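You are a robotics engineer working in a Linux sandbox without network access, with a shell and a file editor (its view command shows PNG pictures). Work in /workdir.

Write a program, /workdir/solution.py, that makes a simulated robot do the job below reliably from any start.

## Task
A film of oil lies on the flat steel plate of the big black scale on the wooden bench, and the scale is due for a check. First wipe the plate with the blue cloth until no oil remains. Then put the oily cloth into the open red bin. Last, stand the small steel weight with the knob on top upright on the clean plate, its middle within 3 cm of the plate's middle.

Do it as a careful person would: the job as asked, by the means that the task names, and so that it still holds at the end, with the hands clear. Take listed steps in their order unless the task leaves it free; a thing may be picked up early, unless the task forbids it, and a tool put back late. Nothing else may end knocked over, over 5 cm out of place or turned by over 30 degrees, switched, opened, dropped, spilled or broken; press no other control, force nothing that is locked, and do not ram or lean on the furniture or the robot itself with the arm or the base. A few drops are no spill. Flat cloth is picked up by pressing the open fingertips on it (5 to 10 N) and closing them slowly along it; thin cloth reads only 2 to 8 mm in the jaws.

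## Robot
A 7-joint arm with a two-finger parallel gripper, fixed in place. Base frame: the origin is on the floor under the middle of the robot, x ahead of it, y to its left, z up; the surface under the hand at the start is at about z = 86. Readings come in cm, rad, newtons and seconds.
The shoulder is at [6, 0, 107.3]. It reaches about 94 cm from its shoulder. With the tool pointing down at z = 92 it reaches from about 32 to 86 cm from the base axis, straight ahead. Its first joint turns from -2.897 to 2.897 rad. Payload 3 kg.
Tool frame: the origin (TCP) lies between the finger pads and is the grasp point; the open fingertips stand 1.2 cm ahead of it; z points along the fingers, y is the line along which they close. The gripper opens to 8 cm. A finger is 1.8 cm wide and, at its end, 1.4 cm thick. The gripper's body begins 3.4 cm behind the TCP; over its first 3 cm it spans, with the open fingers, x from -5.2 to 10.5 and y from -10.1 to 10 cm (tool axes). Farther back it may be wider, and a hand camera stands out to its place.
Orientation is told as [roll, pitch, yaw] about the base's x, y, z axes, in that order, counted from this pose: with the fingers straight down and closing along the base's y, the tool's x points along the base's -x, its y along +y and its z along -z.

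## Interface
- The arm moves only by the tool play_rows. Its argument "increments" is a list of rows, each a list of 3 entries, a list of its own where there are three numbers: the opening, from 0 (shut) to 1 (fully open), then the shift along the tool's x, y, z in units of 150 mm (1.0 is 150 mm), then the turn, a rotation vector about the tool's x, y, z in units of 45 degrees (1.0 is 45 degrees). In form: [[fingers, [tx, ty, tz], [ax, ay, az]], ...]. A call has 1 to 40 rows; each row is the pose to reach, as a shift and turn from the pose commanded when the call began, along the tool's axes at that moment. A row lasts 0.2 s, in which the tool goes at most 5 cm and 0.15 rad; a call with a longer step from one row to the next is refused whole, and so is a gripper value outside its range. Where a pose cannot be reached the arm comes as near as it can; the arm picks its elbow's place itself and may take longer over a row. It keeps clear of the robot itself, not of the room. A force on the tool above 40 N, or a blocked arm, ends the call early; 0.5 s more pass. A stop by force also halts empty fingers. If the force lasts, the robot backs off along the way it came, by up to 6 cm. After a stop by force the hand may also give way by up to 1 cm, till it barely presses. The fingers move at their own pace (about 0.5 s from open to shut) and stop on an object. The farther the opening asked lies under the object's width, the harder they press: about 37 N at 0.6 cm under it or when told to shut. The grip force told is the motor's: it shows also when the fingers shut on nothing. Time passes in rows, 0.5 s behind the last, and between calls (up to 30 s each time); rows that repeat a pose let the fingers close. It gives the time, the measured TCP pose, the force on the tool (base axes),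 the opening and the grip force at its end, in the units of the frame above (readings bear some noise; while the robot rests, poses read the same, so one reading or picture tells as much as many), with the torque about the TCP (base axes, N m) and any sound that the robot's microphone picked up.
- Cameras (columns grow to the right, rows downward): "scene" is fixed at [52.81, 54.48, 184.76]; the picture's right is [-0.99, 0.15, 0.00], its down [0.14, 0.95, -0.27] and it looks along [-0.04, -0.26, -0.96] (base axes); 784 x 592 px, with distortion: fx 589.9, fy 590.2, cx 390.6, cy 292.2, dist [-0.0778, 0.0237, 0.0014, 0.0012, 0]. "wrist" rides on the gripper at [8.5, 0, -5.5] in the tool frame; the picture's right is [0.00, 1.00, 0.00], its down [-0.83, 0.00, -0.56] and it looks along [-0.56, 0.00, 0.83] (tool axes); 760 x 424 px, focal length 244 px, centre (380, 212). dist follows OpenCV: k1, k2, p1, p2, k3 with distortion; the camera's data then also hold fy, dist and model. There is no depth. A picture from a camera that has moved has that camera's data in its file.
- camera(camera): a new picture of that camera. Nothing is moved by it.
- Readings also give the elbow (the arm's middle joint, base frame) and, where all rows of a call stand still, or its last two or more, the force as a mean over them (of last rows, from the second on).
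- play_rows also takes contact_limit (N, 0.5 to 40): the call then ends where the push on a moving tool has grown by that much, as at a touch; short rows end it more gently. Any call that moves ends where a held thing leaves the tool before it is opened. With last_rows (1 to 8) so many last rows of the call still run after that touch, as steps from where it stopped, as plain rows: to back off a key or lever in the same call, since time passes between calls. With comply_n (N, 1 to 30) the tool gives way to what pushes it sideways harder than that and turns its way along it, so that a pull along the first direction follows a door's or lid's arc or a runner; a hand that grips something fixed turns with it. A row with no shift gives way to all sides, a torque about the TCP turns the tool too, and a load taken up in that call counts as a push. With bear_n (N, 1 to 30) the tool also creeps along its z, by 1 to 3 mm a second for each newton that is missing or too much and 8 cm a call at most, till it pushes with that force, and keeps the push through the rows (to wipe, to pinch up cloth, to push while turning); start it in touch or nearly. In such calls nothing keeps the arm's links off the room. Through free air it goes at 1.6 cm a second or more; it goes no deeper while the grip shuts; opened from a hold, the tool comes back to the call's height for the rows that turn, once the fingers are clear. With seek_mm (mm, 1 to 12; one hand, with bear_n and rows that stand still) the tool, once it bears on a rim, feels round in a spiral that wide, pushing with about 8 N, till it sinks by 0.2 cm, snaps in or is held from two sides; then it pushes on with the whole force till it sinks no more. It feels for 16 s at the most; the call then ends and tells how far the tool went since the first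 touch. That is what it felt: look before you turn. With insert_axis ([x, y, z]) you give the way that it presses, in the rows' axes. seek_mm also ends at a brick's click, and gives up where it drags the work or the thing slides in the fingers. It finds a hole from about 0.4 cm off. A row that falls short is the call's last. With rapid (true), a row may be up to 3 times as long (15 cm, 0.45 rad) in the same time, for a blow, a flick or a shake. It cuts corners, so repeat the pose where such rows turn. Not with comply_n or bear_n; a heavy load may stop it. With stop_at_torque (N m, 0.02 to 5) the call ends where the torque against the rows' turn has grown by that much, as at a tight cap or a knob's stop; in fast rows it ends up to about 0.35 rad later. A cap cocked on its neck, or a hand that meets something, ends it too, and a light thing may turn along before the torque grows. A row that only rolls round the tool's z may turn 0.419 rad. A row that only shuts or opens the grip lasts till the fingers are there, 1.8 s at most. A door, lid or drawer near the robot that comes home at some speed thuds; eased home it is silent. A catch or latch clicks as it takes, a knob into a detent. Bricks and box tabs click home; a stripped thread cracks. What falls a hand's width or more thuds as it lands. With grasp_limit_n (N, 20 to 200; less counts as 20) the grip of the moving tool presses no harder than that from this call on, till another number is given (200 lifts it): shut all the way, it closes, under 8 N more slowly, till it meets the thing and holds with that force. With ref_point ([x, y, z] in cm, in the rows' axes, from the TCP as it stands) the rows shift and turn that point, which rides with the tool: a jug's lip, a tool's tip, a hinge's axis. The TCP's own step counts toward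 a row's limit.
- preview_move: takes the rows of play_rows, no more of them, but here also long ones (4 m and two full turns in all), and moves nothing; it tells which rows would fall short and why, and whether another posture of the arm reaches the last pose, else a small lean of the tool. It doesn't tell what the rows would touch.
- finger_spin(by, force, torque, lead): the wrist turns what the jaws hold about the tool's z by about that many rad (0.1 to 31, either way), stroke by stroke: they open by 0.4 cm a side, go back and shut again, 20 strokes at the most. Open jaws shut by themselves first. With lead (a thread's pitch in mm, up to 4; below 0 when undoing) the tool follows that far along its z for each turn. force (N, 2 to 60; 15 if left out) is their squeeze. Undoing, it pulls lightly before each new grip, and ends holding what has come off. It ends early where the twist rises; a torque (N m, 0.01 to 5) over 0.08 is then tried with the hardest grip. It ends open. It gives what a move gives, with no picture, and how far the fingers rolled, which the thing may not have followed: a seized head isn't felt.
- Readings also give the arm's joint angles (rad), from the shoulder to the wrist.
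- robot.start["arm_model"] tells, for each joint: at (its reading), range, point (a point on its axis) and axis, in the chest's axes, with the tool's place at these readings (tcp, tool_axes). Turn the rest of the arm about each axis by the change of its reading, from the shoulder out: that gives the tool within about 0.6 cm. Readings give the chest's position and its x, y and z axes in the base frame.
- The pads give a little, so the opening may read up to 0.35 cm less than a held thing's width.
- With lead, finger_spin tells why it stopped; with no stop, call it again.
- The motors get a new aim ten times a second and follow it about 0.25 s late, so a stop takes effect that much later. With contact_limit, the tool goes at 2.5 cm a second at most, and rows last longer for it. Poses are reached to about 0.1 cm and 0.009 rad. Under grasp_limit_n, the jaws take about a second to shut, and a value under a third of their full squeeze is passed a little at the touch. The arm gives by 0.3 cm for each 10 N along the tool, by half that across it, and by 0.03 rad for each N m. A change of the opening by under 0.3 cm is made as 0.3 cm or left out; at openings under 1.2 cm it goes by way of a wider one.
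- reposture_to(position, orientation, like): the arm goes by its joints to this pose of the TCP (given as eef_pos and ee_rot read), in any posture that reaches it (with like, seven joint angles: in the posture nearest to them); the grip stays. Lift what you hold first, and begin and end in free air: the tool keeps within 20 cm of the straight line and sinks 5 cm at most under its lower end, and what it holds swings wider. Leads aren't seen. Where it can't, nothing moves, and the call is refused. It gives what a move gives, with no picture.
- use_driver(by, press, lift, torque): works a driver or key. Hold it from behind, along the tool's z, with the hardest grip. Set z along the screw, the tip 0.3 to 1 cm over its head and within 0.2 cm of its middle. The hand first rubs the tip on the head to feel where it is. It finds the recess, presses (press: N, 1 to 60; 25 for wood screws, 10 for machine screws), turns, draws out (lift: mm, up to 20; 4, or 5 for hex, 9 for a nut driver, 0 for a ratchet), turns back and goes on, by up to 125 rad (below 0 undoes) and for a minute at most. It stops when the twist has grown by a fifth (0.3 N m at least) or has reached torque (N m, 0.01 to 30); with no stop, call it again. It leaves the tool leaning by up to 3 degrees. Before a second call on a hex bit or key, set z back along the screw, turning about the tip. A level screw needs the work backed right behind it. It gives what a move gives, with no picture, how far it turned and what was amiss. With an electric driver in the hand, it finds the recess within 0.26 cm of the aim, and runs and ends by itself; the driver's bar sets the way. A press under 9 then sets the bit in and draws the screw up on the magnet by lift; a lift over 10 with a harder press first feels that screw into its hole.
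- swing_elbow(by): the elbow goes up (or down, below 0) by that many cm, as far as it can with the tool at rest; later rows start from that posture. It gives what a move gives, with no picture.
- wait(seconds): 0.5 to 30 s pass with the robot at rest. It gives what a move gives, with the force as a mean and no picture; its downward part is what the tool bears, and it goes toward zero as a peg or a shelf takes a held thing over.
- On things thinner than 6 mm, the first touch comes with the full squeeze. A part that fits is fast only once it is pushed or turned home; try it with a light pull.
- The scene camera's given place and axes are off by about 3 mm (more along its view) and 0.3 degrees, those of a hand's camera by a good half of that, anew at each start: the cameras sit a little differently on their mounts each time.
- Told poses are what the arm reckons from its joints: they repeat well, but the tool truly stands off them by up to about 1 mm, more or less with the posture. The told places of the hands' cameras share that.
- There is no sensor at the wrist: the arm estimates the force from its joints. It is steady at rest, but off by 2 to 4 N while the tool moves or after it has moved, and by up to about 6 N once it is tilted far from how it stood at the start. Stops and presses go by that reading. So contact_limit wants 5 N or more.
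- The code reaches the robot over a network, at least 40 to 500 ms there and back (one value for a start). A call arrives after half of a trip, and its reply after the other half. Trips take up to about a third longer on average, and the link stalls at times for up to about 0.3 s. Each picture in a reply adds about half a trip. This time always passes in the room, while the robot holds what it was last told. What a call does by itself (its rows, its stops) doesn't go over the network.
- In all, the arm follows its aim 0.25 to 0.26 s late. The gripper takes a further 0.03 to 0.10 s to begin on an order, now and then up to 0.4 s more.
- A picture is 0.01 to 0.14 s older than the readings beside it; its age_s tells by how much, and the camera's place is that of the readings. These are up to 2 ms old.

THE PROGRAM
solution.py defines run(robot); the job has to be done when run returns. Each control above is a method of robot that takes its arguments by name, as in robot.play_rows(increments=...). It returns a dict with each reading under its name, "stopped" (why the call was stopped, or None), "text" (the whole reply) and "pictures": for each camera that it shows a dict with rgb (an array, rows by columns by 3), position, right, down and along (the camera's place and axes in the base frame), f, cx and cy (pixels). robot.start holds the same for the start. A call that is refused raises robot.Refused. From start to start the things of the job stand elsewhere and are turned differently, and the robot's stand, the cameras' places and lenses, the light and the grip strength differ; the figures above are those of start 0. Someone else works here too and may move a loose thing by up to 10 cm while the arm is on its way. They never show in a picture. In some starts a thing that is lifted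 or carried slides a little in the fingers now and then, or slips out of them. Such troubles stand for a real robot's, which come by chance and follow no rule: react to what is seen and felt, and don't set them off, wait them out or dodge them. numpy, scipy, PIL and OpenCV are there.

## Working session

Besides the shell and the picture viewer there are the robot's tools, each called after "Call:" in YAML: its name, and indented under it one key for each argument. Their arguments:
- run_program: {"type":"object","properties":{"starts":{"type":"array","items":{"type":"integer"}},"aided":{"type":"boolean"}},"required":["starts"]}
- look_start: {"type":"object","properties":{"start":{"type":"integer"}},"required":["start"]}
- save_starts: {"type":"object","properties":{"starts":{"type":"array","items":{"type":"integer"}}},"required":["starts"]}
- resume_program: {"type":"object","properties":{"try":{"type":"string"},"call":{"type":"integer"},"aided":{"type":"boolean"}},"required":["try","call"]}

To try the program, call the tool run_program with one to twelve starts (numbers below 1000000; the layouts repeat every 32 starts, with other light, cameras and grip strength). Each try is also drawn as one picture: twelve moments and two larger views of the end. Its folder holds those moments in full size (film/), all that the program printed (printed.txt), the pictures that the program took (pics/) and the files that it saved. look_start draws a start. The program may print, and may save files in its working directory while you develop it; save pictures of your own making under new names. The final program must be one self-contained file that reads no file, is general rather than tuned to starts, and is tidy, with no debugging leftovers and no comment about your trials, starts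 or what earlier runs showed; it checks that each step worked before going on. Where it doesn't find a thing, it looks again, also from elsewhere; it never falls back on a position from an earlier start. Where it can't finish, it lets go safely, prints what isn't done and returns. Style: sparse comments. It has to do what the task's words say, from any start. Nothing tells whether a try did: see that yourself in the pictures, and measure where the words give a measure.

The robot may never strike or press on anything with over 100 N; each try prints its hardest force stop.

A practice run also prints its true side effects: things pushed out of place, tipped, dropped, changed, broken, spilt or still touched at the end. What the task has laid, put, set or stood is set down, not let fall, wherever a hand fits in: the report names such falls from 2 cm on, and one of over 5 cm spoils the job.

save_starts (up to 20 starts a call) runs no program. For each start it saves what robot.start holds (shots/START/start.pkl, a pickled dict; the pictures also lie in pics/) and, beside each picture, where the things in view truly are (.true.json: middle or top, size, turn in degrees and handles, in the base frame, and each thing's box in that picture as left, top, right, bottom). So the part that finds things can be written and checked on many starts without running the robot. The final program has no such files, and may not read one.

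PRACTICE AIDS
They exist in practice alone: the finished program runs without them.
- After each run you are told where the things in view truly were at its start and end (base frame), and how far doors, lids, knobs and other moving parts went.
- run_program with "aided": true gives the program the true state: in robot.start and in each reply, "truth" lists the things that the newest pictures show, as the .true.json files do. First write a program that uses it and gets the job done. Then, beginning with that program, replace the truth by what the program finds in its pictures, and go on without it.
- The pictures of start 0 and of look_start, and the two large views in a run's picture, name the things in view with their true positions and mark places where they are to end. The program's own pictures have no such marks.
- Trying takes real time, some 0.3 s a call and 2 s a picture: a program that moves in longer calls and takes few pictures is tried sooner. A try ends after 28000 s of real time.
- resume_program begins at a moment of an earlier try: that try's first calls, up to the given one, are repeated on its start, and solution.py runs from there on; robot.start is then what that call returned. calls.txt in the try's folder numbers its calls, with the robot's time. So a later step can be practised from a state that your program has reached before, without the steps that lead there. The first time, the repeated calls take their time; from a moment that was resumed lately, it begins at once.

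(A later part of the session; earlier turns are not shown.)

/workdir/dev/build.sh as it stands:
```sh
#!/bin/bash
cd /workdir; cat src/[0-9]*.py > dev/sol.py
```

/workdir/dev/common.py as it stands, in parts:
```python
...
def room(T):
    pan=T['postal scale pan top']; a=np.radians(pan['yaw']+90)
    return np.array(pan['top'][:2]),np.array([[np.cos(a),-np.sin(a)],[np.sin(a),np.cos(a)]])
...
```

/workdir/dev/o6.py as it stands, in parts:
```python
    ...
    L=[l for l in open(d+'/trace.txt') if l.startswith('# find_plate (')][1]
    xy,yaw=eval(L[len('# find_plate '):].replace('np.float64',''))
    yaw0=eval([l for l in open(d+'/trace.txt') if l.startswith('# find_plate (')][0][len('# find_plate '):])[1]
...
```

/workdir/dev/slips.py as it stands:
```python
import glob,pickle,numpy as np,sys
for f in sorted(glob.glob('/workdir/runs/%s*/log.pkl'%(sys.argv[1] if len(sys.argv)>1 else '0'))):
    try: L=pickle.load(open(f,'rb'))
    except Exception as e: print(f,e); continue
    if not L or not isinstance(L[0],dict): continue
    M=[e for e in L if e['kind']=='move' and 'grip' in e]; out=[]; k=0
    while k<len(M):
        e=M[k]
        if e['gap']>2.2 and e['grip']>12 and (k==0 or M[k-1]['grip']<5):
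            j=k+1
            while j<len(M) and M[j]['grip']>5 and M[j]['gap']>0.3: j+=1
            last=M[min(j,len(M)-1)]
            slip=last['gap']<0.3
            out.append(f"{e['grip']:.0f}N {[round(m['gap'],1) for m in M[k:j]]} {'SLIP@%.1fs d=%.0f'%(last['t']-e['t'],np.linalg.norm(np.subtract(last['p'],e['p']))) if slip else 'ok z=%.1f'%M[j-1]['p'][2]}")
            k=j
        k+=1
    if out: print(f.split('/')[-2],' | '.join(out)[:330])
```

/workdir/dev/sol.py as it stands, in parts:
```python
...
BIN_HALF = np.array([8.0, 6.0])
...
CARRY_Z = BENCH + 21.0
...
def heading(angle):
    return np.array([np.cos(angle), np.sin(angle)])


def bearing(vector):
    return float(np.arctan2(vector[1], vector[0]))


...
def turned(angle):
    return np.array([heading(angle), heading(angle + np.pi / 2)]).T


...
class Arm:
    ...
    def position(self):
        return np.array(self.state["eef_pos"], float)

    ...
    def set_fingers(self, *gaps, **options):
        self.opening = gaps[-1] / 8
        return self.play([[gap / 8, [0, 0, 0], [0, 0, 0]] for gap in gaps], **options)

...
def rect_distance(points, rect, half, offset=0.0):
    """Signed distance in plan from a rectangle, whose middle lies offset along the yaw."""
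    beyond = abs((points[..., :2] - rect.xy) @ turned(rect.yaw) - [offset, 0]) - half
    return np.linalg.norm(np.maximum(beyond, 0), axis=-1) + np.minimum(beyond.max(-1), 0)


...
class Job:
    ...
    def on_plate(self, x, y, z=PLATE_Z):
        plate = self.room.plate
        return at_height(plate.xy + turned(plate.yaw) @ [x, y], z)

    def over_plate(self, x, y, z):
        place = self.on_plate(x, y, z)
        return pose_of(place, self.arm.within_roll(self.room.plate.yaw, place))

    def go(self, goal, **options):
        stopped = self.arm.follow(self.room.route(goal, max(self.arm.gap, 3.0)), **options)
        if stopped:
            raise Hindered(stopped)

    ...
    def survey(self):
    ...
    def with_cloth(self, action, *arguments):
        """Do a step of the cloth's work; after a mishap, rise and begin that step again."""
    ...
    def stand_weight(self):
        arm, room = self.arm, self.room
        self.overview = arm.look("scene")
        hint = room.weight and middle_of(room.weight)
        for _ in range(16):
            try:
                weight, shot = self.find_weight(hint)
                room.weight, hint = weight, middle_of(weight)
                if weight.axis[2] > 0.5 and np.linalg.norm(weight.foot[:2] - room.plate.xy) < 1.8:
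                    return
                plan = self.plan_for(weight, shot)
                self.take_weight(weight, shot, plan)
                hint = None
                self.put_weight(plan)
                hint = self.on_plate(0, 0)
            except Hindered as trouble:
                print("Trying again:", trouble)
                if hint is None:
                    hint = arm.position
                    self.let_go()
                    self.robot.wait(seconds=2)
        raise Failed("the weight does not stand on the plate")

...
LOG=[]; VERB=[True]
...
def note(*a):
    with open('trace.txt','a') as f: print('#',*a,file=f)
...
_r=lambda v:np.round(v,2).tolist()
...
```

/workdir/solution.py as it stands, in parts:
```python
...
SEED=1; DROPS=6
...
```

Call:
run_program:
  starts: [246,244,18,3]
  aided: true

```text
start 246: the program ran to its end; ended at 576 s after 348 calls; force stops 0; side effects: bench cloth was laid on the spill, not wiped over it; picture: runs/022_start246/film.png
truly, at the start (base frame, cm): microfiber cloth middle [53.2, 50.8, 86.1], its own corners [[43.4, 61.1, 86.2], [42.9, 41.6, 86.1], [62.1, 40.9, 86.1], [63.1, 60.5, 86.1]], 100% lying open; reject bin middle [32.2, 44.2, 88.7], turned 42.0 degrees; check weight middle [75.6, 25.8, 88.7], turned -104.0 degrees; postal scale pan top top [46.6, 21.0, 91.2], turned -90.0 degrees; postal scale pan middle [46.6, 21.0, 90.9], slid to 0.0 (shut -0.1, open 0.9); postal scale tare button middle [31.3, 11.8, 89.1], slid to -0.0 (shut 0.0, open 0.2); postal scale middle [43.1, 20.5, 87.7], turned -90.0 degrees; postal scale power switch middle [31.1, 30.4, 89.2], turned to -9.0 degrees (shut -9.0, open 9.0); insert press ram middle [80.0, 2.0, 113.6], slid to -0.0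 (shut -0.2, open 7.2)
truly, at the end (base frame, cm): microfiber cloth middle [32.7, 44.3, 88.2], its own corners [[32.2, 45.0, 86.6], [24.6, 44.7, 86.4], [32.9, 45.4, 86.4], [37.4, 47.0, 86.7]], 25% lying open; reject bin middle [32.2, 44.2, 88.7], turned 42.0 degrees; check weight middle [46.8, 21.6, 93.9], turned -111.0 degrees; postal scale pan top top [46.6, 21.0, 91.2], turned -90.0 degrees; postal scale pan middle [46.6, 21.0, 90.9], slid to 0.01 (shut -0.1, open 0.9); postal scale middle [43.1, 20.5, 87.7], turned -90.0 degrees; postal scale power switch middle [31.1, 30.4, 89.2], turned to -9.0 degrees (shut -9.0, open 9.0); insert press power switch middle [80.6, 13.5, 90.8], turned to -9.0 degrees (shut -9.0, open 9.0); insert press ram middle [80.0, 2.0, 113.6], slid to -0.0 (shut -0.2, open 7.2); sensor housing middle [55.0, -10.0, 87.2], turned -107.0 degrees; insert press sliding jig middle [77.7, 2.0, 88.2], slid to 0.0 (shut 0.0, open 10.0); hardware cabinet springs drawer middle [90.2, 26.0, 108.8], slid to 0.0 (shut 0.0, open 12.5); hardware cabinet clips drawer middle [90.2, 26.0, 102.0], slid to 0.0 (shut 0.0, open 12.5); nut middle [86.0, 36.5, 94.1], turned -90.0 degrees; washer middle [89.5, 26.0, 93.9], turned -90.0 degrees; hardware cabinet washers drawer middle [90.2, 26.0, 95.2], slid to 0.0 (shut 0.0, open 12.5)
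truly, parts that move: postal scale pan slides from -1 (shut) to 9 (open) mm: 0 at the start, 0 to 0.3 on the way, 0.1 at the end; postal scale tare button slides from 0 (shut) to 2 (open) mm: -0 at the start, -0 to -0 on the way, -0 at the end; postal scale power switch turns from -9 (shut) to 9 (open) degrees: -9 at the start, -9 to -9 on the way, -9 at the end; insert press ram slides from -2 (shut) to 72 (open) mm: -0 at the start, -0 to -0 on the way, -0 at the end; insert press power switch turns from -9 (shut) to 9 (open) degrees: -9 at the start, -9 to -9 on the way, -9 at the end; insert press sliding jig slides from 0 (shut) to 100 (open) mm: 0 at the start, 0 to 0 on the way, 0 at the end; color fan deck purple leaf turns from -80 (shut) to 80 (open) degrees: 42 at the start, 42 to 42 on the way, 42 at the end; color fan deck pink leaf turns from -80 (shut) to 80 (open) degrees: 30 at the start, 30 to 30 on the way, 30 at the end
drop 0 at [17.08, 4.61] -> ([17.75, 4.71], 88.7, 0) ok 2 finds 29 s, end [46.7, 21.3, 93.9]
Trying again: the weight slipped out
drop 1 at [6.2, 1.52] -> ([7.15, 1.61], 93.9, 0) ok 3 finds 46 s, end [46.6, 21.3, 93.9]
drop 2 at [6.62, 1.27] -> ([8.15, 1.41], 93.9, 0) ok 2 finds 29 s, end [46.7, 21.3, 93.9]
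Trying again: the fingers missed the weight
drop 3 at [15.33, -1.7] -> ([18.35, -5.09], 87.4, 90) ok 4 finds 83 s, end [46.8, 21.6, 93.9]
drop 4 at [20.55, -2.7] -> ([18.25, -4.79], 87.4, 90) ok 3 finds 56 s, end [46.9, 21.6, 93.9]
Trying again: the weight slipped out
Trying again: the weight slipped out
Trying again: the weight slipped out
drop 5 at [14.53, -1.57] -> ([20.15, -2.39], 87.4, 90) ok 6 finds 125 s, end [46.8, 21.6, 93.9]

start 244: the program ran to its end; ended at 597 s after 314 calls; force stops 0; side effects: bench cloth was laid on the spill, not wiped over it; picture: runs/022_start244/film.png
truly, at the start (base frame, cm): microfiber cloth middle [53.2, 50.8, 86.1], its own corners [[43.4, 61.1, 86.2], [42.9, 41.6, 86.1], [62.1, 40.9, 86.1], [63.1, 60.5, 86.1]], 100% lying open; reject bin middle [31.7, 43.7, 88.7], turned -104.0 degrees; check weight middle [70.6, 57.0, 88.7], turned 50.0 degrees; postal scale pan top top [46.6, 21.0, 91.2], turned -90.0 degrees; postal scale tare button middle [31.3, 11.8, 89.1], slid to -0.0 (shut 0.0, open 0.2); postal scale pan middle [46.6, 21.0, 90.9], slid to 0.0 (shut -0.1, open 0.9); sensor housing middle [55.0, -10.0, 87.2], turned -107.0 degrees; postal scale middle [43.1, 20.5, 87.7], turned -90.0 degrees; insert press ram middle [80.0, 2.0, 113.6], slid to -0.0 (shut -0.2, open 7.2); insert press lever middle [80.9, -3.8, 124.7], turned to -0.0 degrees (shut 0.0, open 75.0); sensor housing middle [55.0, -17.0, 87.2], turned -101.0 degrees; postal scale power switch middle [31.1, 30.4, 89.2], turned to -9.0 degrees (shut -9.0, open 9.0)
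truly, at the end (base frame, cm): microfiber cloth middle [31.3, 43.6, 88.1], its own corners [[28.6, 43.4, 86.8], [26.7, 37.1, 86.5], [31.6, 45.8, 86.9], [31.2, 49.2, 86.8]], 32% lying open; reject bin middle [31.7, 43.7, 88.7], turned -104.0 degrees; check weight middle [46.5, 20.8, 93.9], turned -53.0 degrees; postal scale pan top top [46.6, 21.0, 91.2], turned -90.0 degrees; postal scale pan middle [46.6, 21.0, 90.9], slid to 0.01 (shut -0.1, open 0.9); postal scale middle [43.1, 20.5, 87.7], turned -90.0 degrees; postal scale power switch middle [31.1, 30.4, 89.2], turned to -9.0 degrees (shut -9.0, open 9.0); insert press power switch middle [80.6, 13.5, 90.8], turned to -9.0 degrees (shut -9.0, open 9.0); insert press ram middle [80.0, 2.0, 113.6], slid to -0.0 (shut -0.2, open 7.2); sensor housing middle [55.0, -10.0, 87.2], turned -107.0 degrees; insert press sliding jig middle [77.7, 2.0, 88.2], slid to 0.0 (shut 0.0, open 10.0); star knob middle [86.5, 36.5, 101.8], turned -6.0 degrees; hardware cabinet springs drawer middle [90.2, 26.0, 108.8], slid to 0.0 (shut 0.0, open 12.5); hardware cabinet clips drawer middle [90.2, 26.0, 102.0], slid to 0.0 (shut 0.0, open 12.5); nut middle [86.0, 36.5, 94.1], turned -90.0 degrees; washer middle [89.5, 26.0, 93.9], turned -90.0 degrees
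truly, parts that move: postal scale tare button slides from 0 (shut) to 2 (open) mm: -0 at the start, -0 to -0 on the way, -0 at the end; postal scale pan slides from -1 (shut) to 9 (open) mm: 0 at the start, 0 to 0.2 on the way, 0.1 at the end; insert press ram slides from -2 (shut) to 72 (open) mm: -0 at the start, -0 to -0 on the way, -0 at the end; insert press lever turns from 0 (shut) to 75 (open) degrees: -0 at the start, -0 to -0 on the way, -0 at the end; postal scale power switch turns from -9 (shut) to 9 (open) degrees: -9 at the start, -9 to -9 on the way, -9 at the end; insert press power switch turns from -9 (shut) to 9 (open) degrees: -9 at the start, -9 to -9 on the way, -9 at the end; color fan deck purple leaf turns from -80 (shut) to 80 (open) degrees: 42 at the start, 42 to 42 on the way, 42 at the end; color fan deck pink leaf turns from -80 (shut) to 80 (open) degrees: 30 at the start, 30 to 30 on the way, 30 at the end
Trying again: the weight slipped out
drop 0 at [7.25, -1.54] -> ([8.65, -1.69], 93.9, 0) ok 2 finds 33 s, end [46.7, 20.9, 93.9]
drop 1 at [19.04, 4.18] -> ([20.75, 5.71], 87.4, 90) ok 3 finds 70 s, end [46.6, 21.0, 93.9]
drop 2 at [18.59, -3.38] -> ([18.55, -3.49], 88.7, 0) ok 2 finds 30 s, end [46.9, 21.0, 93.9]
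drop 3 at [19.32, 2.71] -> ([21.25, 2.51], 88.7, 0) ok 2 finds 33 s, end [46.8, 20.9, 93.9]
drop 4 at [15.77, 3.53] -> ([21.45, 2.61], 87.4, 90) ok 3 finds 73 s, end [46.7, 21.1, 93.9]
Trying again: the weight slipped out
drop 5 at [12.06, 4.05] -> ([17.35, 0.41], 87.4, 90) ok 3 finds 68 s, end [46.5, 20.8, 93.9]

start 18: the program ran to its end; ended at 501 s after 284 calls; force stops 0; side effects: bench cloth was laid on the spill, not wiped over it; picture: runs/022_start18/film.png
truly, at the start (base frame, cm): microfiber cloth middle [53.2, 50.8, 86.1], its own corners [[43.4, 61.1, 86.2], [42.9, 41.6, 86.1], [62.1, 40.9, 86.1], [63.1, 60.5, 86.1]], 100% lying open; reject bin middle [33.0, 47.4, 88.7], turned 61.0 degrees; check weight middle [75.3, 16.5, 88.7], turned 64.0 degrees; postal scale pan top top [46.6, 21.0, 91.2], turned -90.0 degrees; sensor housing middle [55.0, -10.0, 87.2], turned -107.0 degrees; sensor housing middle [55.0, -17.0, 87.2], turned -101.0 degrees; postal scale tare button middle [31.3, 11.8, 89.1], slid to -0.0 (shut 0.0, open 0.2); postal scale pan middle [46.6, 21.0, 90.9], slid to 0.0 (shut -0.1, open 0.9); idler wheel middle [55.0, -27.0, 86.8], turned -90.0 degrees; postal scale middle [43.1, 20.5, 87.7], turned -90.0 degrees; insert press ram middle [80.0, 2.0, 113.6], slid to -0.0 (shut -0.2, open 7.2); idler wheel middle [55.0, -33.5, 86.8], turned -90.0 degrees; insert press lever middle [80.9, -3.8, 124.7], turned to -0.0 degrees (shut 0.0, open 75.0); arbor press ram middle [80.0, -27.0, 110.7], slid to 0.0 (shut -0.2, open 7.2); notebook middle [37.0, -40.0, 86.6], turned 0.0 degrees; insert press sliding jig middle [77.7, 2.0, 88.2], slid to 0.0 (shut 0.0, open 10.0)
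truly, at the end (base frame, cm): microfiber cloth middle [33.8, 47.6, 88.3], its own corners [[32.8, 48.5, 86.4], [26.8, 45.3, 86.5], [34.6, 51.3, 86.4], [38.0, 50.2, 86.9]], 23% lying open; reject bin middle [33.0, 47.4, 88.7], turned 61.0 degrees; check weight middle [46.6, 21.2, 93.9], turned 38.0 degrees; postal scale pan top top [46.6, 21.0, 91.2], turned -90.0 degrees; postal scale pan middle [46.6, 21.0, 90.9], slid to 0.01 (shut -0.1, open 0.9); postal scale middle [43.1, 20.6, 87.7], turned -90.0 degrees; postal scale power switch middle [31.1, 30.4, 89.2], turned to -9.0 degrees (shut -9.0, open 9.0); postal scale tare button middle [31.3, 11.8, 89.1], slid to -0.0 (shut 0.0, open 0.2); insert press power switch middle [80.6, 13.5, 90.8], turned to -9.0 degrees (shut -9.0, open 9.0); insert press ram middle [80.0, 2.0, 113.6], slid to -0.0 (shut -0.2, open 7.2); sensor housing middle [55.0, -10.0, 87.2], turned -107.0 degrees; insert press sliding jig middle [77.7, 2.0, 88.2], slid to 0.0 (shut 0.0, open 10.0); star knob middle [86.5, 36.5, 101.8], turned -6.0 degrees; hardware cabinet springs drawer middle [90.2, 26.0, 108.8], slid to 0.0 (shut 0.0, open 12.5); hardware cabinet clips drawer middle [90.2, 26.0, 102.0], slid to 0.0 (shut 0.0, open 12.5); nut middle [86.0, 36.5, 94.1], turned -90.0 degrees
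truly, parts that move: postal scale tare button slides from 0 (shut) to 2 (open) mm: -0 at the start, -0 to -0 on the way, -0 at the end; postal scale pan slides from -1 (shut) to 9 (open) mm: 0 at the start, 0 to 0.2 on the way, 0.1 at the end; insert press ram slides from -2 (shut) to 72 (open) mm: -0 at the start, -0 to -0 on the way, -0 at the end; insert press lever turns from 0 (shut) to 75 (open) degrees: -0 at the start, -0 to -0 on the way, -0 at the end; arbor press ram slides from -2 (shut) to 72 (open) mm: 0 at the start, 0 to 0 on the way, 0 at the end; insert press sliding jig slides from 0 (shut) to 100 (open) mm: 0 at the start, 0 to 0 on the way, 0 at the end; postal scale power switch turns from -9 (shut) to 9 (open) degrees: -9 at the start, -9 to -9 on the way, -9 at the end; insert press power switch turns from -9 (shut) to 9 (open) degrees: -9 at the start, -9 to -9 on the way, -9 at the end
drop 0 at [21.29, 26.76] -> ([13.99, 21.69], 87.4, 90) ok 2 finds 31 s, end [46.6, 21.1, 93.9]
drop 1 at [24.7, 20.65] -> ([21.29, 22.09], 87.4, 90) ok 3 finds 63 s, end [46.7, 21.1, 93.9]
drop 2 at [7.24, 0.4] -> ([8.59, 0.29], 93.9, 0) ok 2 finds 31 s, end [46.6, 21.1, 93.9]
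drop 3 at [13.51, 16.38] -> ([9.43, 20.56], 87.4, 90) ok 2 finds 35 s, end [46.6, 21.0, 93.9]
drop 4 at [11.04, 14.72] -> ([5.91, 21.7], 87.4, 90) ok 3 finds 64 s, end [46.8, 21.0, 93.9]
drop 5 at [21.54, 11.61] -> ([19.83, 9.34], 87.4, 90) ok 3 finds 57 s, end [46.6, 21.2, 93.9]

start 3: the program ran to its end; ended at 521 s after 289 calls; force stops 0; side effects: bench cloth was laid on the spill, not wiped over it; picture: runs/022_start3/film.png
truly, at the start (base frame, cm): microfiber cloth middle [53.2, 50.8, 86.1], its own corners [[43.4, 61.1, 86.2], [42.9, 41.6, 86.1], [62.1, 40.9, 86.1], [63.1, 60.5, 86.1]], 100% lying open; reject bin middle [31.6, 45.4, 88.7], turned 70.0 degrees; check weight middle [70.2, 23.8, 88.7], turned 149.0 degrees; postal scale pan top top [46.6, 21.0, 91.2], turned -90.0 degrees; postal scale pan middle [46.6, 21.0, 90.9], slid to 0.0 (shut -0.1, open 0.9); postal scale tare button middle [31.3, 11.8, 89.1], slid to -0.0 (shut 0.0, open 0.2); postal scale middle [43.1, 20.5, 87.7], turned -90.0 degrees; postal scale power switch middle [31.1, 30.4, 89.2], turned to -9.0 degrees (shut -9.0, open 9.0); insert press ram middle [80.0, 2.0, 113.6], slid to -0.0 (shut -0.2, open 7.2); sensor housing middle [55.0, -10.0, 87.2], turned -107.0 degrees
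truly, at the end (base frame, cm): microfiber cloth middle [31.9, 44.6, 88.4], its own corners [[30.9, 46.1, 86.4], [24.2, 40.0, 86.4], [33.3, 44.8, 86.8], [37.3, 49.6, 86.6]], 27% lying open; reject bin middle [31.6, 45.4, 88.7], turned 70.0 degrees; check weight middle [46.6, 21.0, 93.9], turned 61.0 degrees; postal scale pan top top [46.6, 21.0, 91.2], turned -90.0 degrees; postal scale pan middle [46.6, 21.0, 90.9], slid to 0.01 (shut -0.1, open 0.9); postal scale middle [43.1, 20.5, 87.7], turned -90.0 degrees; postal scale power switch middle [31.1, 30.4, 89.2], turned to -9.0 degrees (shut -9.0, open 9.0); postal scale tare button middle [31.3, 11.8, 89.1], slid to -0.0 (shut 0.0, open 0.2); insert press power switch middle [80.6, 13.5, 90.8], turned to -9.0 degrees (shut -9.0, open 9.0); insert press ram middle [80.0, 2.0, 113.6], slid to -0.0 (shut -0.2, open 7.2); sensor housing middle [55.0, -10.0, 87.2], turned -107.0 degrees; insert press sliding jig middle [77.7, 2.0, 88.2], slid to 0.0 (shut 0.0, open 10.0); hardware cabinet springs drawer middle [90.2, 26.0, 108.8], slid to 0.0 (shut 0.0, open 12.5); hardware cabinet clips drawer middle [90.2, 26.0, 102.0], slid to 0.0 (shut 0.0, open 12.5); nut middle [86.0, 36.5, 94.1], turned -90.0 degrees; washer middle [89.5, 26.0, 93.9], turned -90.0 degrees
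truly, parts that move: postal scale pan slides from -1 (shut) to 9 (open) mm: 0 at the start, 0 to 0.3 on the way, 0.1 at the end; postal scale tare button slides from 0 (shut) to 2 (open) mm: -0 at the start, -0 to -0 on the way, -0 at the end; postal scale power switch turns from -9 (shut) to 9 (open) degrees: -9 at the start, -9 to -9 on the way, -9 at the end; insert press ram slides from -2 (shut) to 72 (open) mm: -0 at the start, -0 to -0 on the way, -0 at the end; insert press power switch turns from -9 (shut) to 9 (open) degrees: -9 at the start, -9 to -9 on the way, -9 at the end; color fan deck purple leaf turns from -80 (shut) to 80 (open) degrees: 42 at the start, 42 to 42 on the way, 42 at the end; color fan deck pink leaf turns from -80 (shut) to 80 (open) degrees: 30 at the start, 30 to 30 on the way, 30 at the end; color fan deck red leaf turns from -80 (shut) to 80 (open) degrees: 18 at the start, 18 to 18 on the way, 18 at the end
Trying again: the weight is not where it was seen
drop 0 at [10.81, 5.53] -> ([14.91, 6.07], 87.4, 90) ok 2 finds 43 s, end [46.4, 21.1, 93.9]
drop 1 at [9.72, 3.15] -> ([10.71, 3.37], 93.9, 0) ok 2 finds 32 s, end [46.7, 20.8, 93.9]
drop 2 at [17.49, 0.51] -> ([19.21, -7.03], 87.4, 90) ok 2 finds 42 s, end [46.5, 20.7, 93.9]
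drop 3 at [5.14, 7.18] -> ([6.51, 8.37], 93.9, 0) ok 2 finds 32 s, end [46.7, 20.8, 93.9]
drop 4 at [23.05, 16.3] -> ([25.41, 12.97], 87.4, 90) ok 3 finds 70 s, end [46.6, 20.8, 93.9]
drop 5 at [12.21, 8.61] -> ([13.71, 4.77], 87.4, 90) ok 3 finds 64 s, end [46.6, 21.0, 93.9]
```

```bash
cd /workdir; python dev/slips.py 022_start24 | cut -c1-50 >/dev/null; awk '/# DROP 3/{c=1} /# DROP 4/{c=0} /# DROP 5/{c=1} c' runs/022_start246/trace.txt | grep -v 'find_plate\|find_wall\|# pic\|track_w' | sed 's/ q \[[^]]*\]//; s/stopped in row/row/; s/the force on the tool changed.*/force/; s/; the commanded.*//; s/np.float64//' | cut -c1-170 | awk 'NR<=24 || /DROP 5/{p=1} NR>24 && !f{p=0} /DROP 5/{f=1;p=1} p' | head -95
```

```text
# DROP 3
141 275.2 [59.27, 21.2, 107.79, 0.38, 0.0, 0.0] F [0.3, 0.6, -1.8] gap 8.0 0.0  
# find_weights ([([65.21, 16.85, 87.38], [0.6, -0.8, 0.0], 0.49)], [[65.1, 16.4, 87.4], 90])
143 278.4 [64.62, 16.85, 101.36, 0.01, -0.01, 0.0] F [1.0, 0.6, -0.6] gap 8.0 0.1  
# find_weights ([([65.19, 16.72, 87.38], [0.6, -0.8, 0.0], 0.59)], [[65.1, 16.4, 87.4], 90])
# plan_for (1.72, [64.95, 17.04, 88.18, 2.04, -0.22, 0.44], [46.85, 21.87, 93.84, 1.31, -0.23, -0.88], (2.76))
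145 286.7 [66.43, 14.09, 94.4, 2.04, -0.22, 0.43] F [1.7, 1.6, -0.4] gap 5.6 0.1  
147 288.4 [65.41, 15.3, 91.65, 2.04, -0.22, 0.44] F [0.5, 0.9, 0.0] gap 5.6 0.1  
148 290.8 [64.76, 16.63, 88.79, 2.04, -0.23, 0.43] F [1.2, 1.7, 0.8] gap 5.6 0.1 {'contact_limit': 8} row 8: force
149 291.8 [64.77, 16.63, 88.8, 2.04, -0.23, 0.43] F [0.7, 1.8, 0.5] gap 5.6 0.0  
150 293.5 [66.07, 13.98, 94.27, 2.04, -0.22, 0.44] F [1.1, 1.6, -0.1] gap 5.6 0.1  
151 298.5 [64.53, 16.75, 101.41, 0.01, 0.0, -0.0] F [1.0, -0.5, -1.7] gap 8.0 0.1  
# find_weights ([([65.26, 16.71, 87.38], [0.63, -0.78, 0.0], 0.59)], [[65.1, 16.4, 87.4], 90])
# plan_for (2.49, [64.69, 17.41, 87.56, -0.36, -0.07, 0.02], [46.3, 22.27, 92.76, -1.05, -0.03, 0.06], (2.76))
153 303.4 [65.14, 17.29, 94.57, -0.37, -0.06, 0.03] F [1.0, 1.3, -0.3] gap 5.6 0.1  
155 305.1 [64.9, 17.26, 91.52, -0.36, -0.06, 0.03] F [0.4, -0.4, 0.0] gap 5.6 0.0  
156 307.5 [64.69, 17.39, 87.62, -0.36, -0.06, 0.03] F [0.3, 0.1, -1.5] gap 5.6 0.0 {'contact_limit': 8} 
157 309.1 [64.7, 17.39, 87.63, -0.36, -0.06, 0.03] F [-0.2, -0.2, -1.6] gap 2.73 36.9  
158 311.3 [64.82, 17.36, 97.99, -0.36, -0.07, 0.02] F [1.3, -0.8, -1.9] gap 2.73 36.8  
159 313.7 [46.33, 22.13, 98.0, -1.04, -0.04, 0.06] F [0.8, 1.1, -2.1] gap 2.73 36.6  
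160 317.9 [46.36, 22.25, 92.76, -1.05, -0.03, 0.06] F [1.3, 0.3, -1.4] gap 2.73 36.7 {'contact_limit': 5} row 18: force
161 319.4 [46.36, 22.25, 92.68, -1.05, -0.03, 0.06] F [1.1, 0.1, -1.1] gap 5.63 0.1  
162 321.2 [46.59, 21.81, 100.71, -1.05, -0.03, 0.06] F [0.8, 1.9, -1.3] gap 5.63 0.0  
163 324.7 [48.8, 22.56, 107.81, 0.49, -0.0, 0.0] F [0.8, -0.6, -2.7] gap 8.0 0.0  
# DROP 5
227 455.1 [58.46, 21.28, 107.77, 0.38, 0.0, 0.01] F [2.0, 0.1, -1.8] gap 7.97 0.2  
# find_weights ([([67.0, 19.51, 87.38], [1.0, -0.08, 0.0], 0.54)], [[66.9, 19.1, 87.4], 90])
229 458.3 [67.34, 19.6, 103.11, 0.31, 0.19, 0.06] F [1.2, -0.1, -1.1] gap 7.97 0.0  
# find_weights ([([67.12, 19.43, 87.38], [1.0, -0.08, 0.0], 0.65)], [[66.9, 19.1, 87.4], 90])
# plan_for (1.67, [66.23, 19.51, 87.66, 3.15, 0.21, 0.0], [46.52, 22.36, 92.86, 1.83, 0.05, -0.2], (2.76))
231 466.6 [64.8, 19.44, 94.45, 3.15, 0.21, -0.0] F [1.7, 0.8, -0.6] gap 5.57 0.1  
233 468.1 [64.99, 19.2, 91.69, 3.15, 0.21, -0.0] F [1.4, 0.1, -2.1] gap 5.57 0.0  
234 470.6 [65.9, 19.27, 87.63, 3.15, 0.21, 0.01] F [0.9, 0.5, -0.6] gap 5.57 0.0 {'contact_limit': 8} 
235 472.0 [65.89, 19.29, 87.63, 3.15, 0.21, 0.01] F [1.2, 1.1, -0.6] gap 2.7 37.3  
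236 473.9 [65.28, 19.28, 97.08, 3.15, 0.21, 0.01] F [0.6, 1.2, -1.1] gap 0.0 28.9  row 8: the held thing left the tool
237 475.7 [65.26, 19.26, 107.04, 3.15, 0.21, 0.0] F [1.0, 0.5, -1.5] gap 0.0 28.6  
238 484.0 [64.69, 19.11, 101.35, 0.32, 0.0, 0.01] F [1.1, -0.5, -1.3] gap 7.95 0.0  
# find_weights ([([66.36, 19.38, 87.38], [1.0, 0.0, 0.0], 0.65)], [[66.3, 19.0, 87.4], 90])
# plan_for (1.69, [65.46, 19.38, 87.56, 0.0, -0.07, -0.0], [46.3, 22.27, 92.76, -1.05, -0.03, 0.06], (2.76))
240 488.5 [65.93, 19.31, 94.57, -0.0, -0.07, -0.0] F [0.8, -0.8, -1.0] gap 5.63 0.1  
242 490.4 [65.83, 19.38, 91.62, 0.0, -0.07, -0.0] F [1.5, 0.8, -0.2] gap 5.63 0.2  
243 492.8 [65.52, 19.45, 87.53, -0.0, -0.07, 0.0] F [0.1, -1.5, -0.1] gap 5.63 0.1 {'contact_limit': 8} 
244 494.3 [65.52, 19.42, 87.52, -0.0, -0.07, 0.0] F [0.3, -2.3, -0.1] gap 2.7 37.0  
245 495.9 [65.72, 19.42, 93.98, -0.0, -0.07, 0.0] F [1.5, -0.5, -2.2] gap 0.0 25.6  row 6: the held thing left the tool
246 498.1 [65.69, 19.4, 106.99, -0.0, -0.07, 0.0] F [0.5, 1.3, -0.9] gap 0.0 25.6  
247 502.2 [65.1, 19.25, 101.44, 0.31, -0.0, 0.0] F [1.6, -0.5, -1.2] gap 8.0 0.0  
# find_weights ([([65.24, 19.72, 87.38], [1.0, 0.0, 0.0], 0.64)], [[65.1, 19.3, 87.4], 90])
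# plan_for (1.67, [64.34, 19.72, 87.56, 0.0, -0.07, -0.0], [46.3, 22.27, 92.76, -1.05, -0.03, 0.06], (2.76))
249 506.6 [64.91, 19.66, 94.51, 0.0, -0.07, -0.01] F [-0.7, 1.0, 0.3] gap 5.6 0.1  
251 508.1 [64.58, 19.7, 91.58, -0.0, -0.07, 0.0] F [0.7, 0.0, 0.1] gap 5.6 0.1  
252 510.5 [64.31, 19.63, 87.54, -0.0, -0.07, 0.0] F [1.3, 0.5, -0.6] gap 5.6 0.1 {'contact_limit': 8} 
253 512.2 [64.32, 19.66, 87.53, 0.0, -0.07, -0.0] F [0.9, 1.0, -0.7] gap 2.7 37.5  
254 514.5 [64.45, 19.63, 98.0, 0.0, -0.07, -0.0] F [0.9, -0.2, -0.6] gap 0.0 28.7  row 9: the held thing left the tool
255 516.3 [64.47, 19.63, 106.99, 0.0, -0.07, -0.0] F [0.2, 0.5, -2.1] gap 0.0 28.3  
256 520.6 [63.88, 19.39, 101.44, 0.32, -0.0, 0.0] F [1.1, 1.4, -1.5] gap 7.95 0.1  
# find_weights ([([62.48, 19.83, 87.38], [1.0, 0.0, 0.0], 0.68)], [[62.3, 19.4, 87.4], 90])
# plan_for (1.57, [61.58, 19.83, 87.61, 0.0, -0.14, -0.0], [46.3, 22.27, 92.81, -1.05, -0.07, 0.12], (2.76))
258 525.1 [62.61, 19.9, 94.5, -0.0, -0.14, 0.0] F [0.3, -0.1, -1.7] gap 5.57 0.0  
260 526.6 [62.14, 19.72, 91.59, 0.0, -0.14, 0.0] F [0.0, -1.3, -1.0] gap 5.57 0.1  
261 529.0 [61.48, 19.74, 87.62, 0.0, -0.14, 0.0] F [-0.4, 0.1, 0.4] gap 5.57 0.2 {'contact_limit': 8} 
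262 530.6 [61.53, 19.72, 87.63, -0.0, -0.14, 0.0] F [0.0, -0.8, 0.4] gap 2.73 37.3  
263 532.8 [61.95, 19.7, 98.0, 0.0, -0.14, 0.0] F [1.2, 0.8, -2.7] gap 2.73 37.5  
264 535.6 [46.24, 22.27, 97.94, -1.04, -0.07, 0.12] F [0.9, 1.1, -2.6] gap 2.73 36.7  
265 539.5 [46.3, 22.31, 92.83, -1.05, -0.07, 0.12] F [0.1, 0.4, -1.8] gap 2.73 36.4 {'contact_limit': 5} row 17: force
266 540.9 [46.31, 22.31, 92.83, -1.05, -0.07, 0.12] F [0.0, 0.5, -1.2] gap 5.63 0.1  
267 542.5 [46.87, 21.3, 100.76, -1.05, -0.07, 0.12] F [1.1, 1.5, -0.9] gap 5.63 0.1  
268 546.0 [48.83, 22.52, 107.69, 0.48, -0.0, 0.0] F [0.0, 0.9, -1.0] gap 8.0 0.1  
# find_weights ([([46.64, 21.8, 92.58], [0.5, -0.87, 0.0], 0.5)], [[46.6, 21.5, 92.6], 90])
# plan_for (0.7, [46.44, 22.14, 92.98, 2.09, -0.24, 0.42], [46.75, 21.49, 93.77, 1.31, -0.23, -0.88], (2.76))
270 553.6 [47.99, 19.33, 99.26, 2.1, -0.25, 0.42] F [0.2, -0.4, -0.1] gap 5.6 0.0  
272 555.3 [47.21, 20.32, 96.46, 2.09, -0.25, 0.42] F [0.4, 0.6, 0.2] gap 5.6 0.1  
273 557.7 [46.21, 21.89, 92.96, 2.1, -0.24, 0.42] F [0.2, 0.7, 0.0] gap 5.6 0.1 {'contact_limit': 8} 
274 559.2 [46.2, 21.87, 92.99, 2.1, -0.24, 0.42] F [-0.4, 0.4, 0.5] gap 2.73 37.3  
275 561.0 [46.82, 20.65, 97.96, 2.1, -0.24, 0.42] F [1.0, 0.5, -2.5] gap 2.73 36.4  
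276 565.2 [46.86, 21.56, 98.02, 1.31, -0.24, -0.87] F [-0.2, -1.5, -4.4] gap 2.73 36.8  
277 568.9 [46.73, 21.46, 93.68, 1.3, -0.24, -0.87] F [-1.0, -1.6, -1.9] gap 2.73 36.7 {'contact_limit': 5} row 15: force
278 570.4 [46.74, 21.46, 93.69, 1.3, -0.24, -0.87] F [-0.4, -1.3, -1.7] gap 5.63 0.0  
279 572.2 [48.32, 27.48, 98.57, 1.3, -0.24, -0.87] F [-0.4, -1.4, -1.7] gap 5.63 0.0  
280 575.9 [48.82, 22.61, 107.82, 0.49, -0.0, -0.0] F [0.6, 1.1, -0.9] gap 8.0 0.0  
# find_weights ([([46.85, 21.89, 93.9], [0.0, 0.0, 1.0], 0.47)], [[46.8, 21.6, 93.9], 0])
```

```bash
cd /workdir; sed -i 's/for _ in range(16):/for _ in range(20):/' src/70_job.py; bash dev/build.sh; cat > dev/cdrop.py <<'E'

def run(robot):
    job=Job(robot); arm,room=job.arm,job.room
    rng=np.random.default_rng(int(abs(arm.position[0]*1000+arm.position[1]*37))+SEED)
    def drop(P):
        job.go(job.over_plate(*P,CARRY_Z)); robot.wait(seconds=.5); arm.set_fingers(2,2,2); arm.set_fingers(0,0); job.cloth_xy=arm.position[:2]
    try:
        job.survey(); job.with_cloth(job.take_cloth)
        b=(room.bin.xy-room.plate.xy)@turned(room.plate.yaw)
        for n,P in enumerate(PLACES(rng)):
            drop(P); note('DROP',n); t0=arm.state['time_s']
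            job.with_cloth(job.take_cloth); print('drop',n,_r(P),'retaken after',round(arm.state['time_s']-t0),'s gap',arm.gap)
        for n in range(RIMS):
            a=bearing(-b)+rng.uniform(-1,1); d=heading(a); k=next(k for k in np.arange(4,12,.25) if rect_distance(job.on_plate(*(b+k*d)),room.bin,BIN_HALF)>0)
            P=b+(k+rng.uniform(-1.5,1.5))*d
            drop(P); note('RIM',n); t0=arm.state['time_s']
            job.with_cloth(job.bin_cloth); print('rim',n,_r(P-b),'binned after',round(arm.state['time_s']-t0),'s')
    except (Failed,Hindered) as e: print('FAILED',e)
    finally: pickle.dump(LOG,open('log.pkl','wb'))
E
(cat dev/sol.py; echo "SEED=1; RIMS=1; PLACES=lambda r:[(r.uniform(-3,6),r.uniform(9,15)),(r.uniform(-6,6),r.uniform(-6,6)),(r.uniform(-11,-7),r.uniform(5,16))]"; cat dev/cdrop.py) > solution.py
```

```text
(no output)
```

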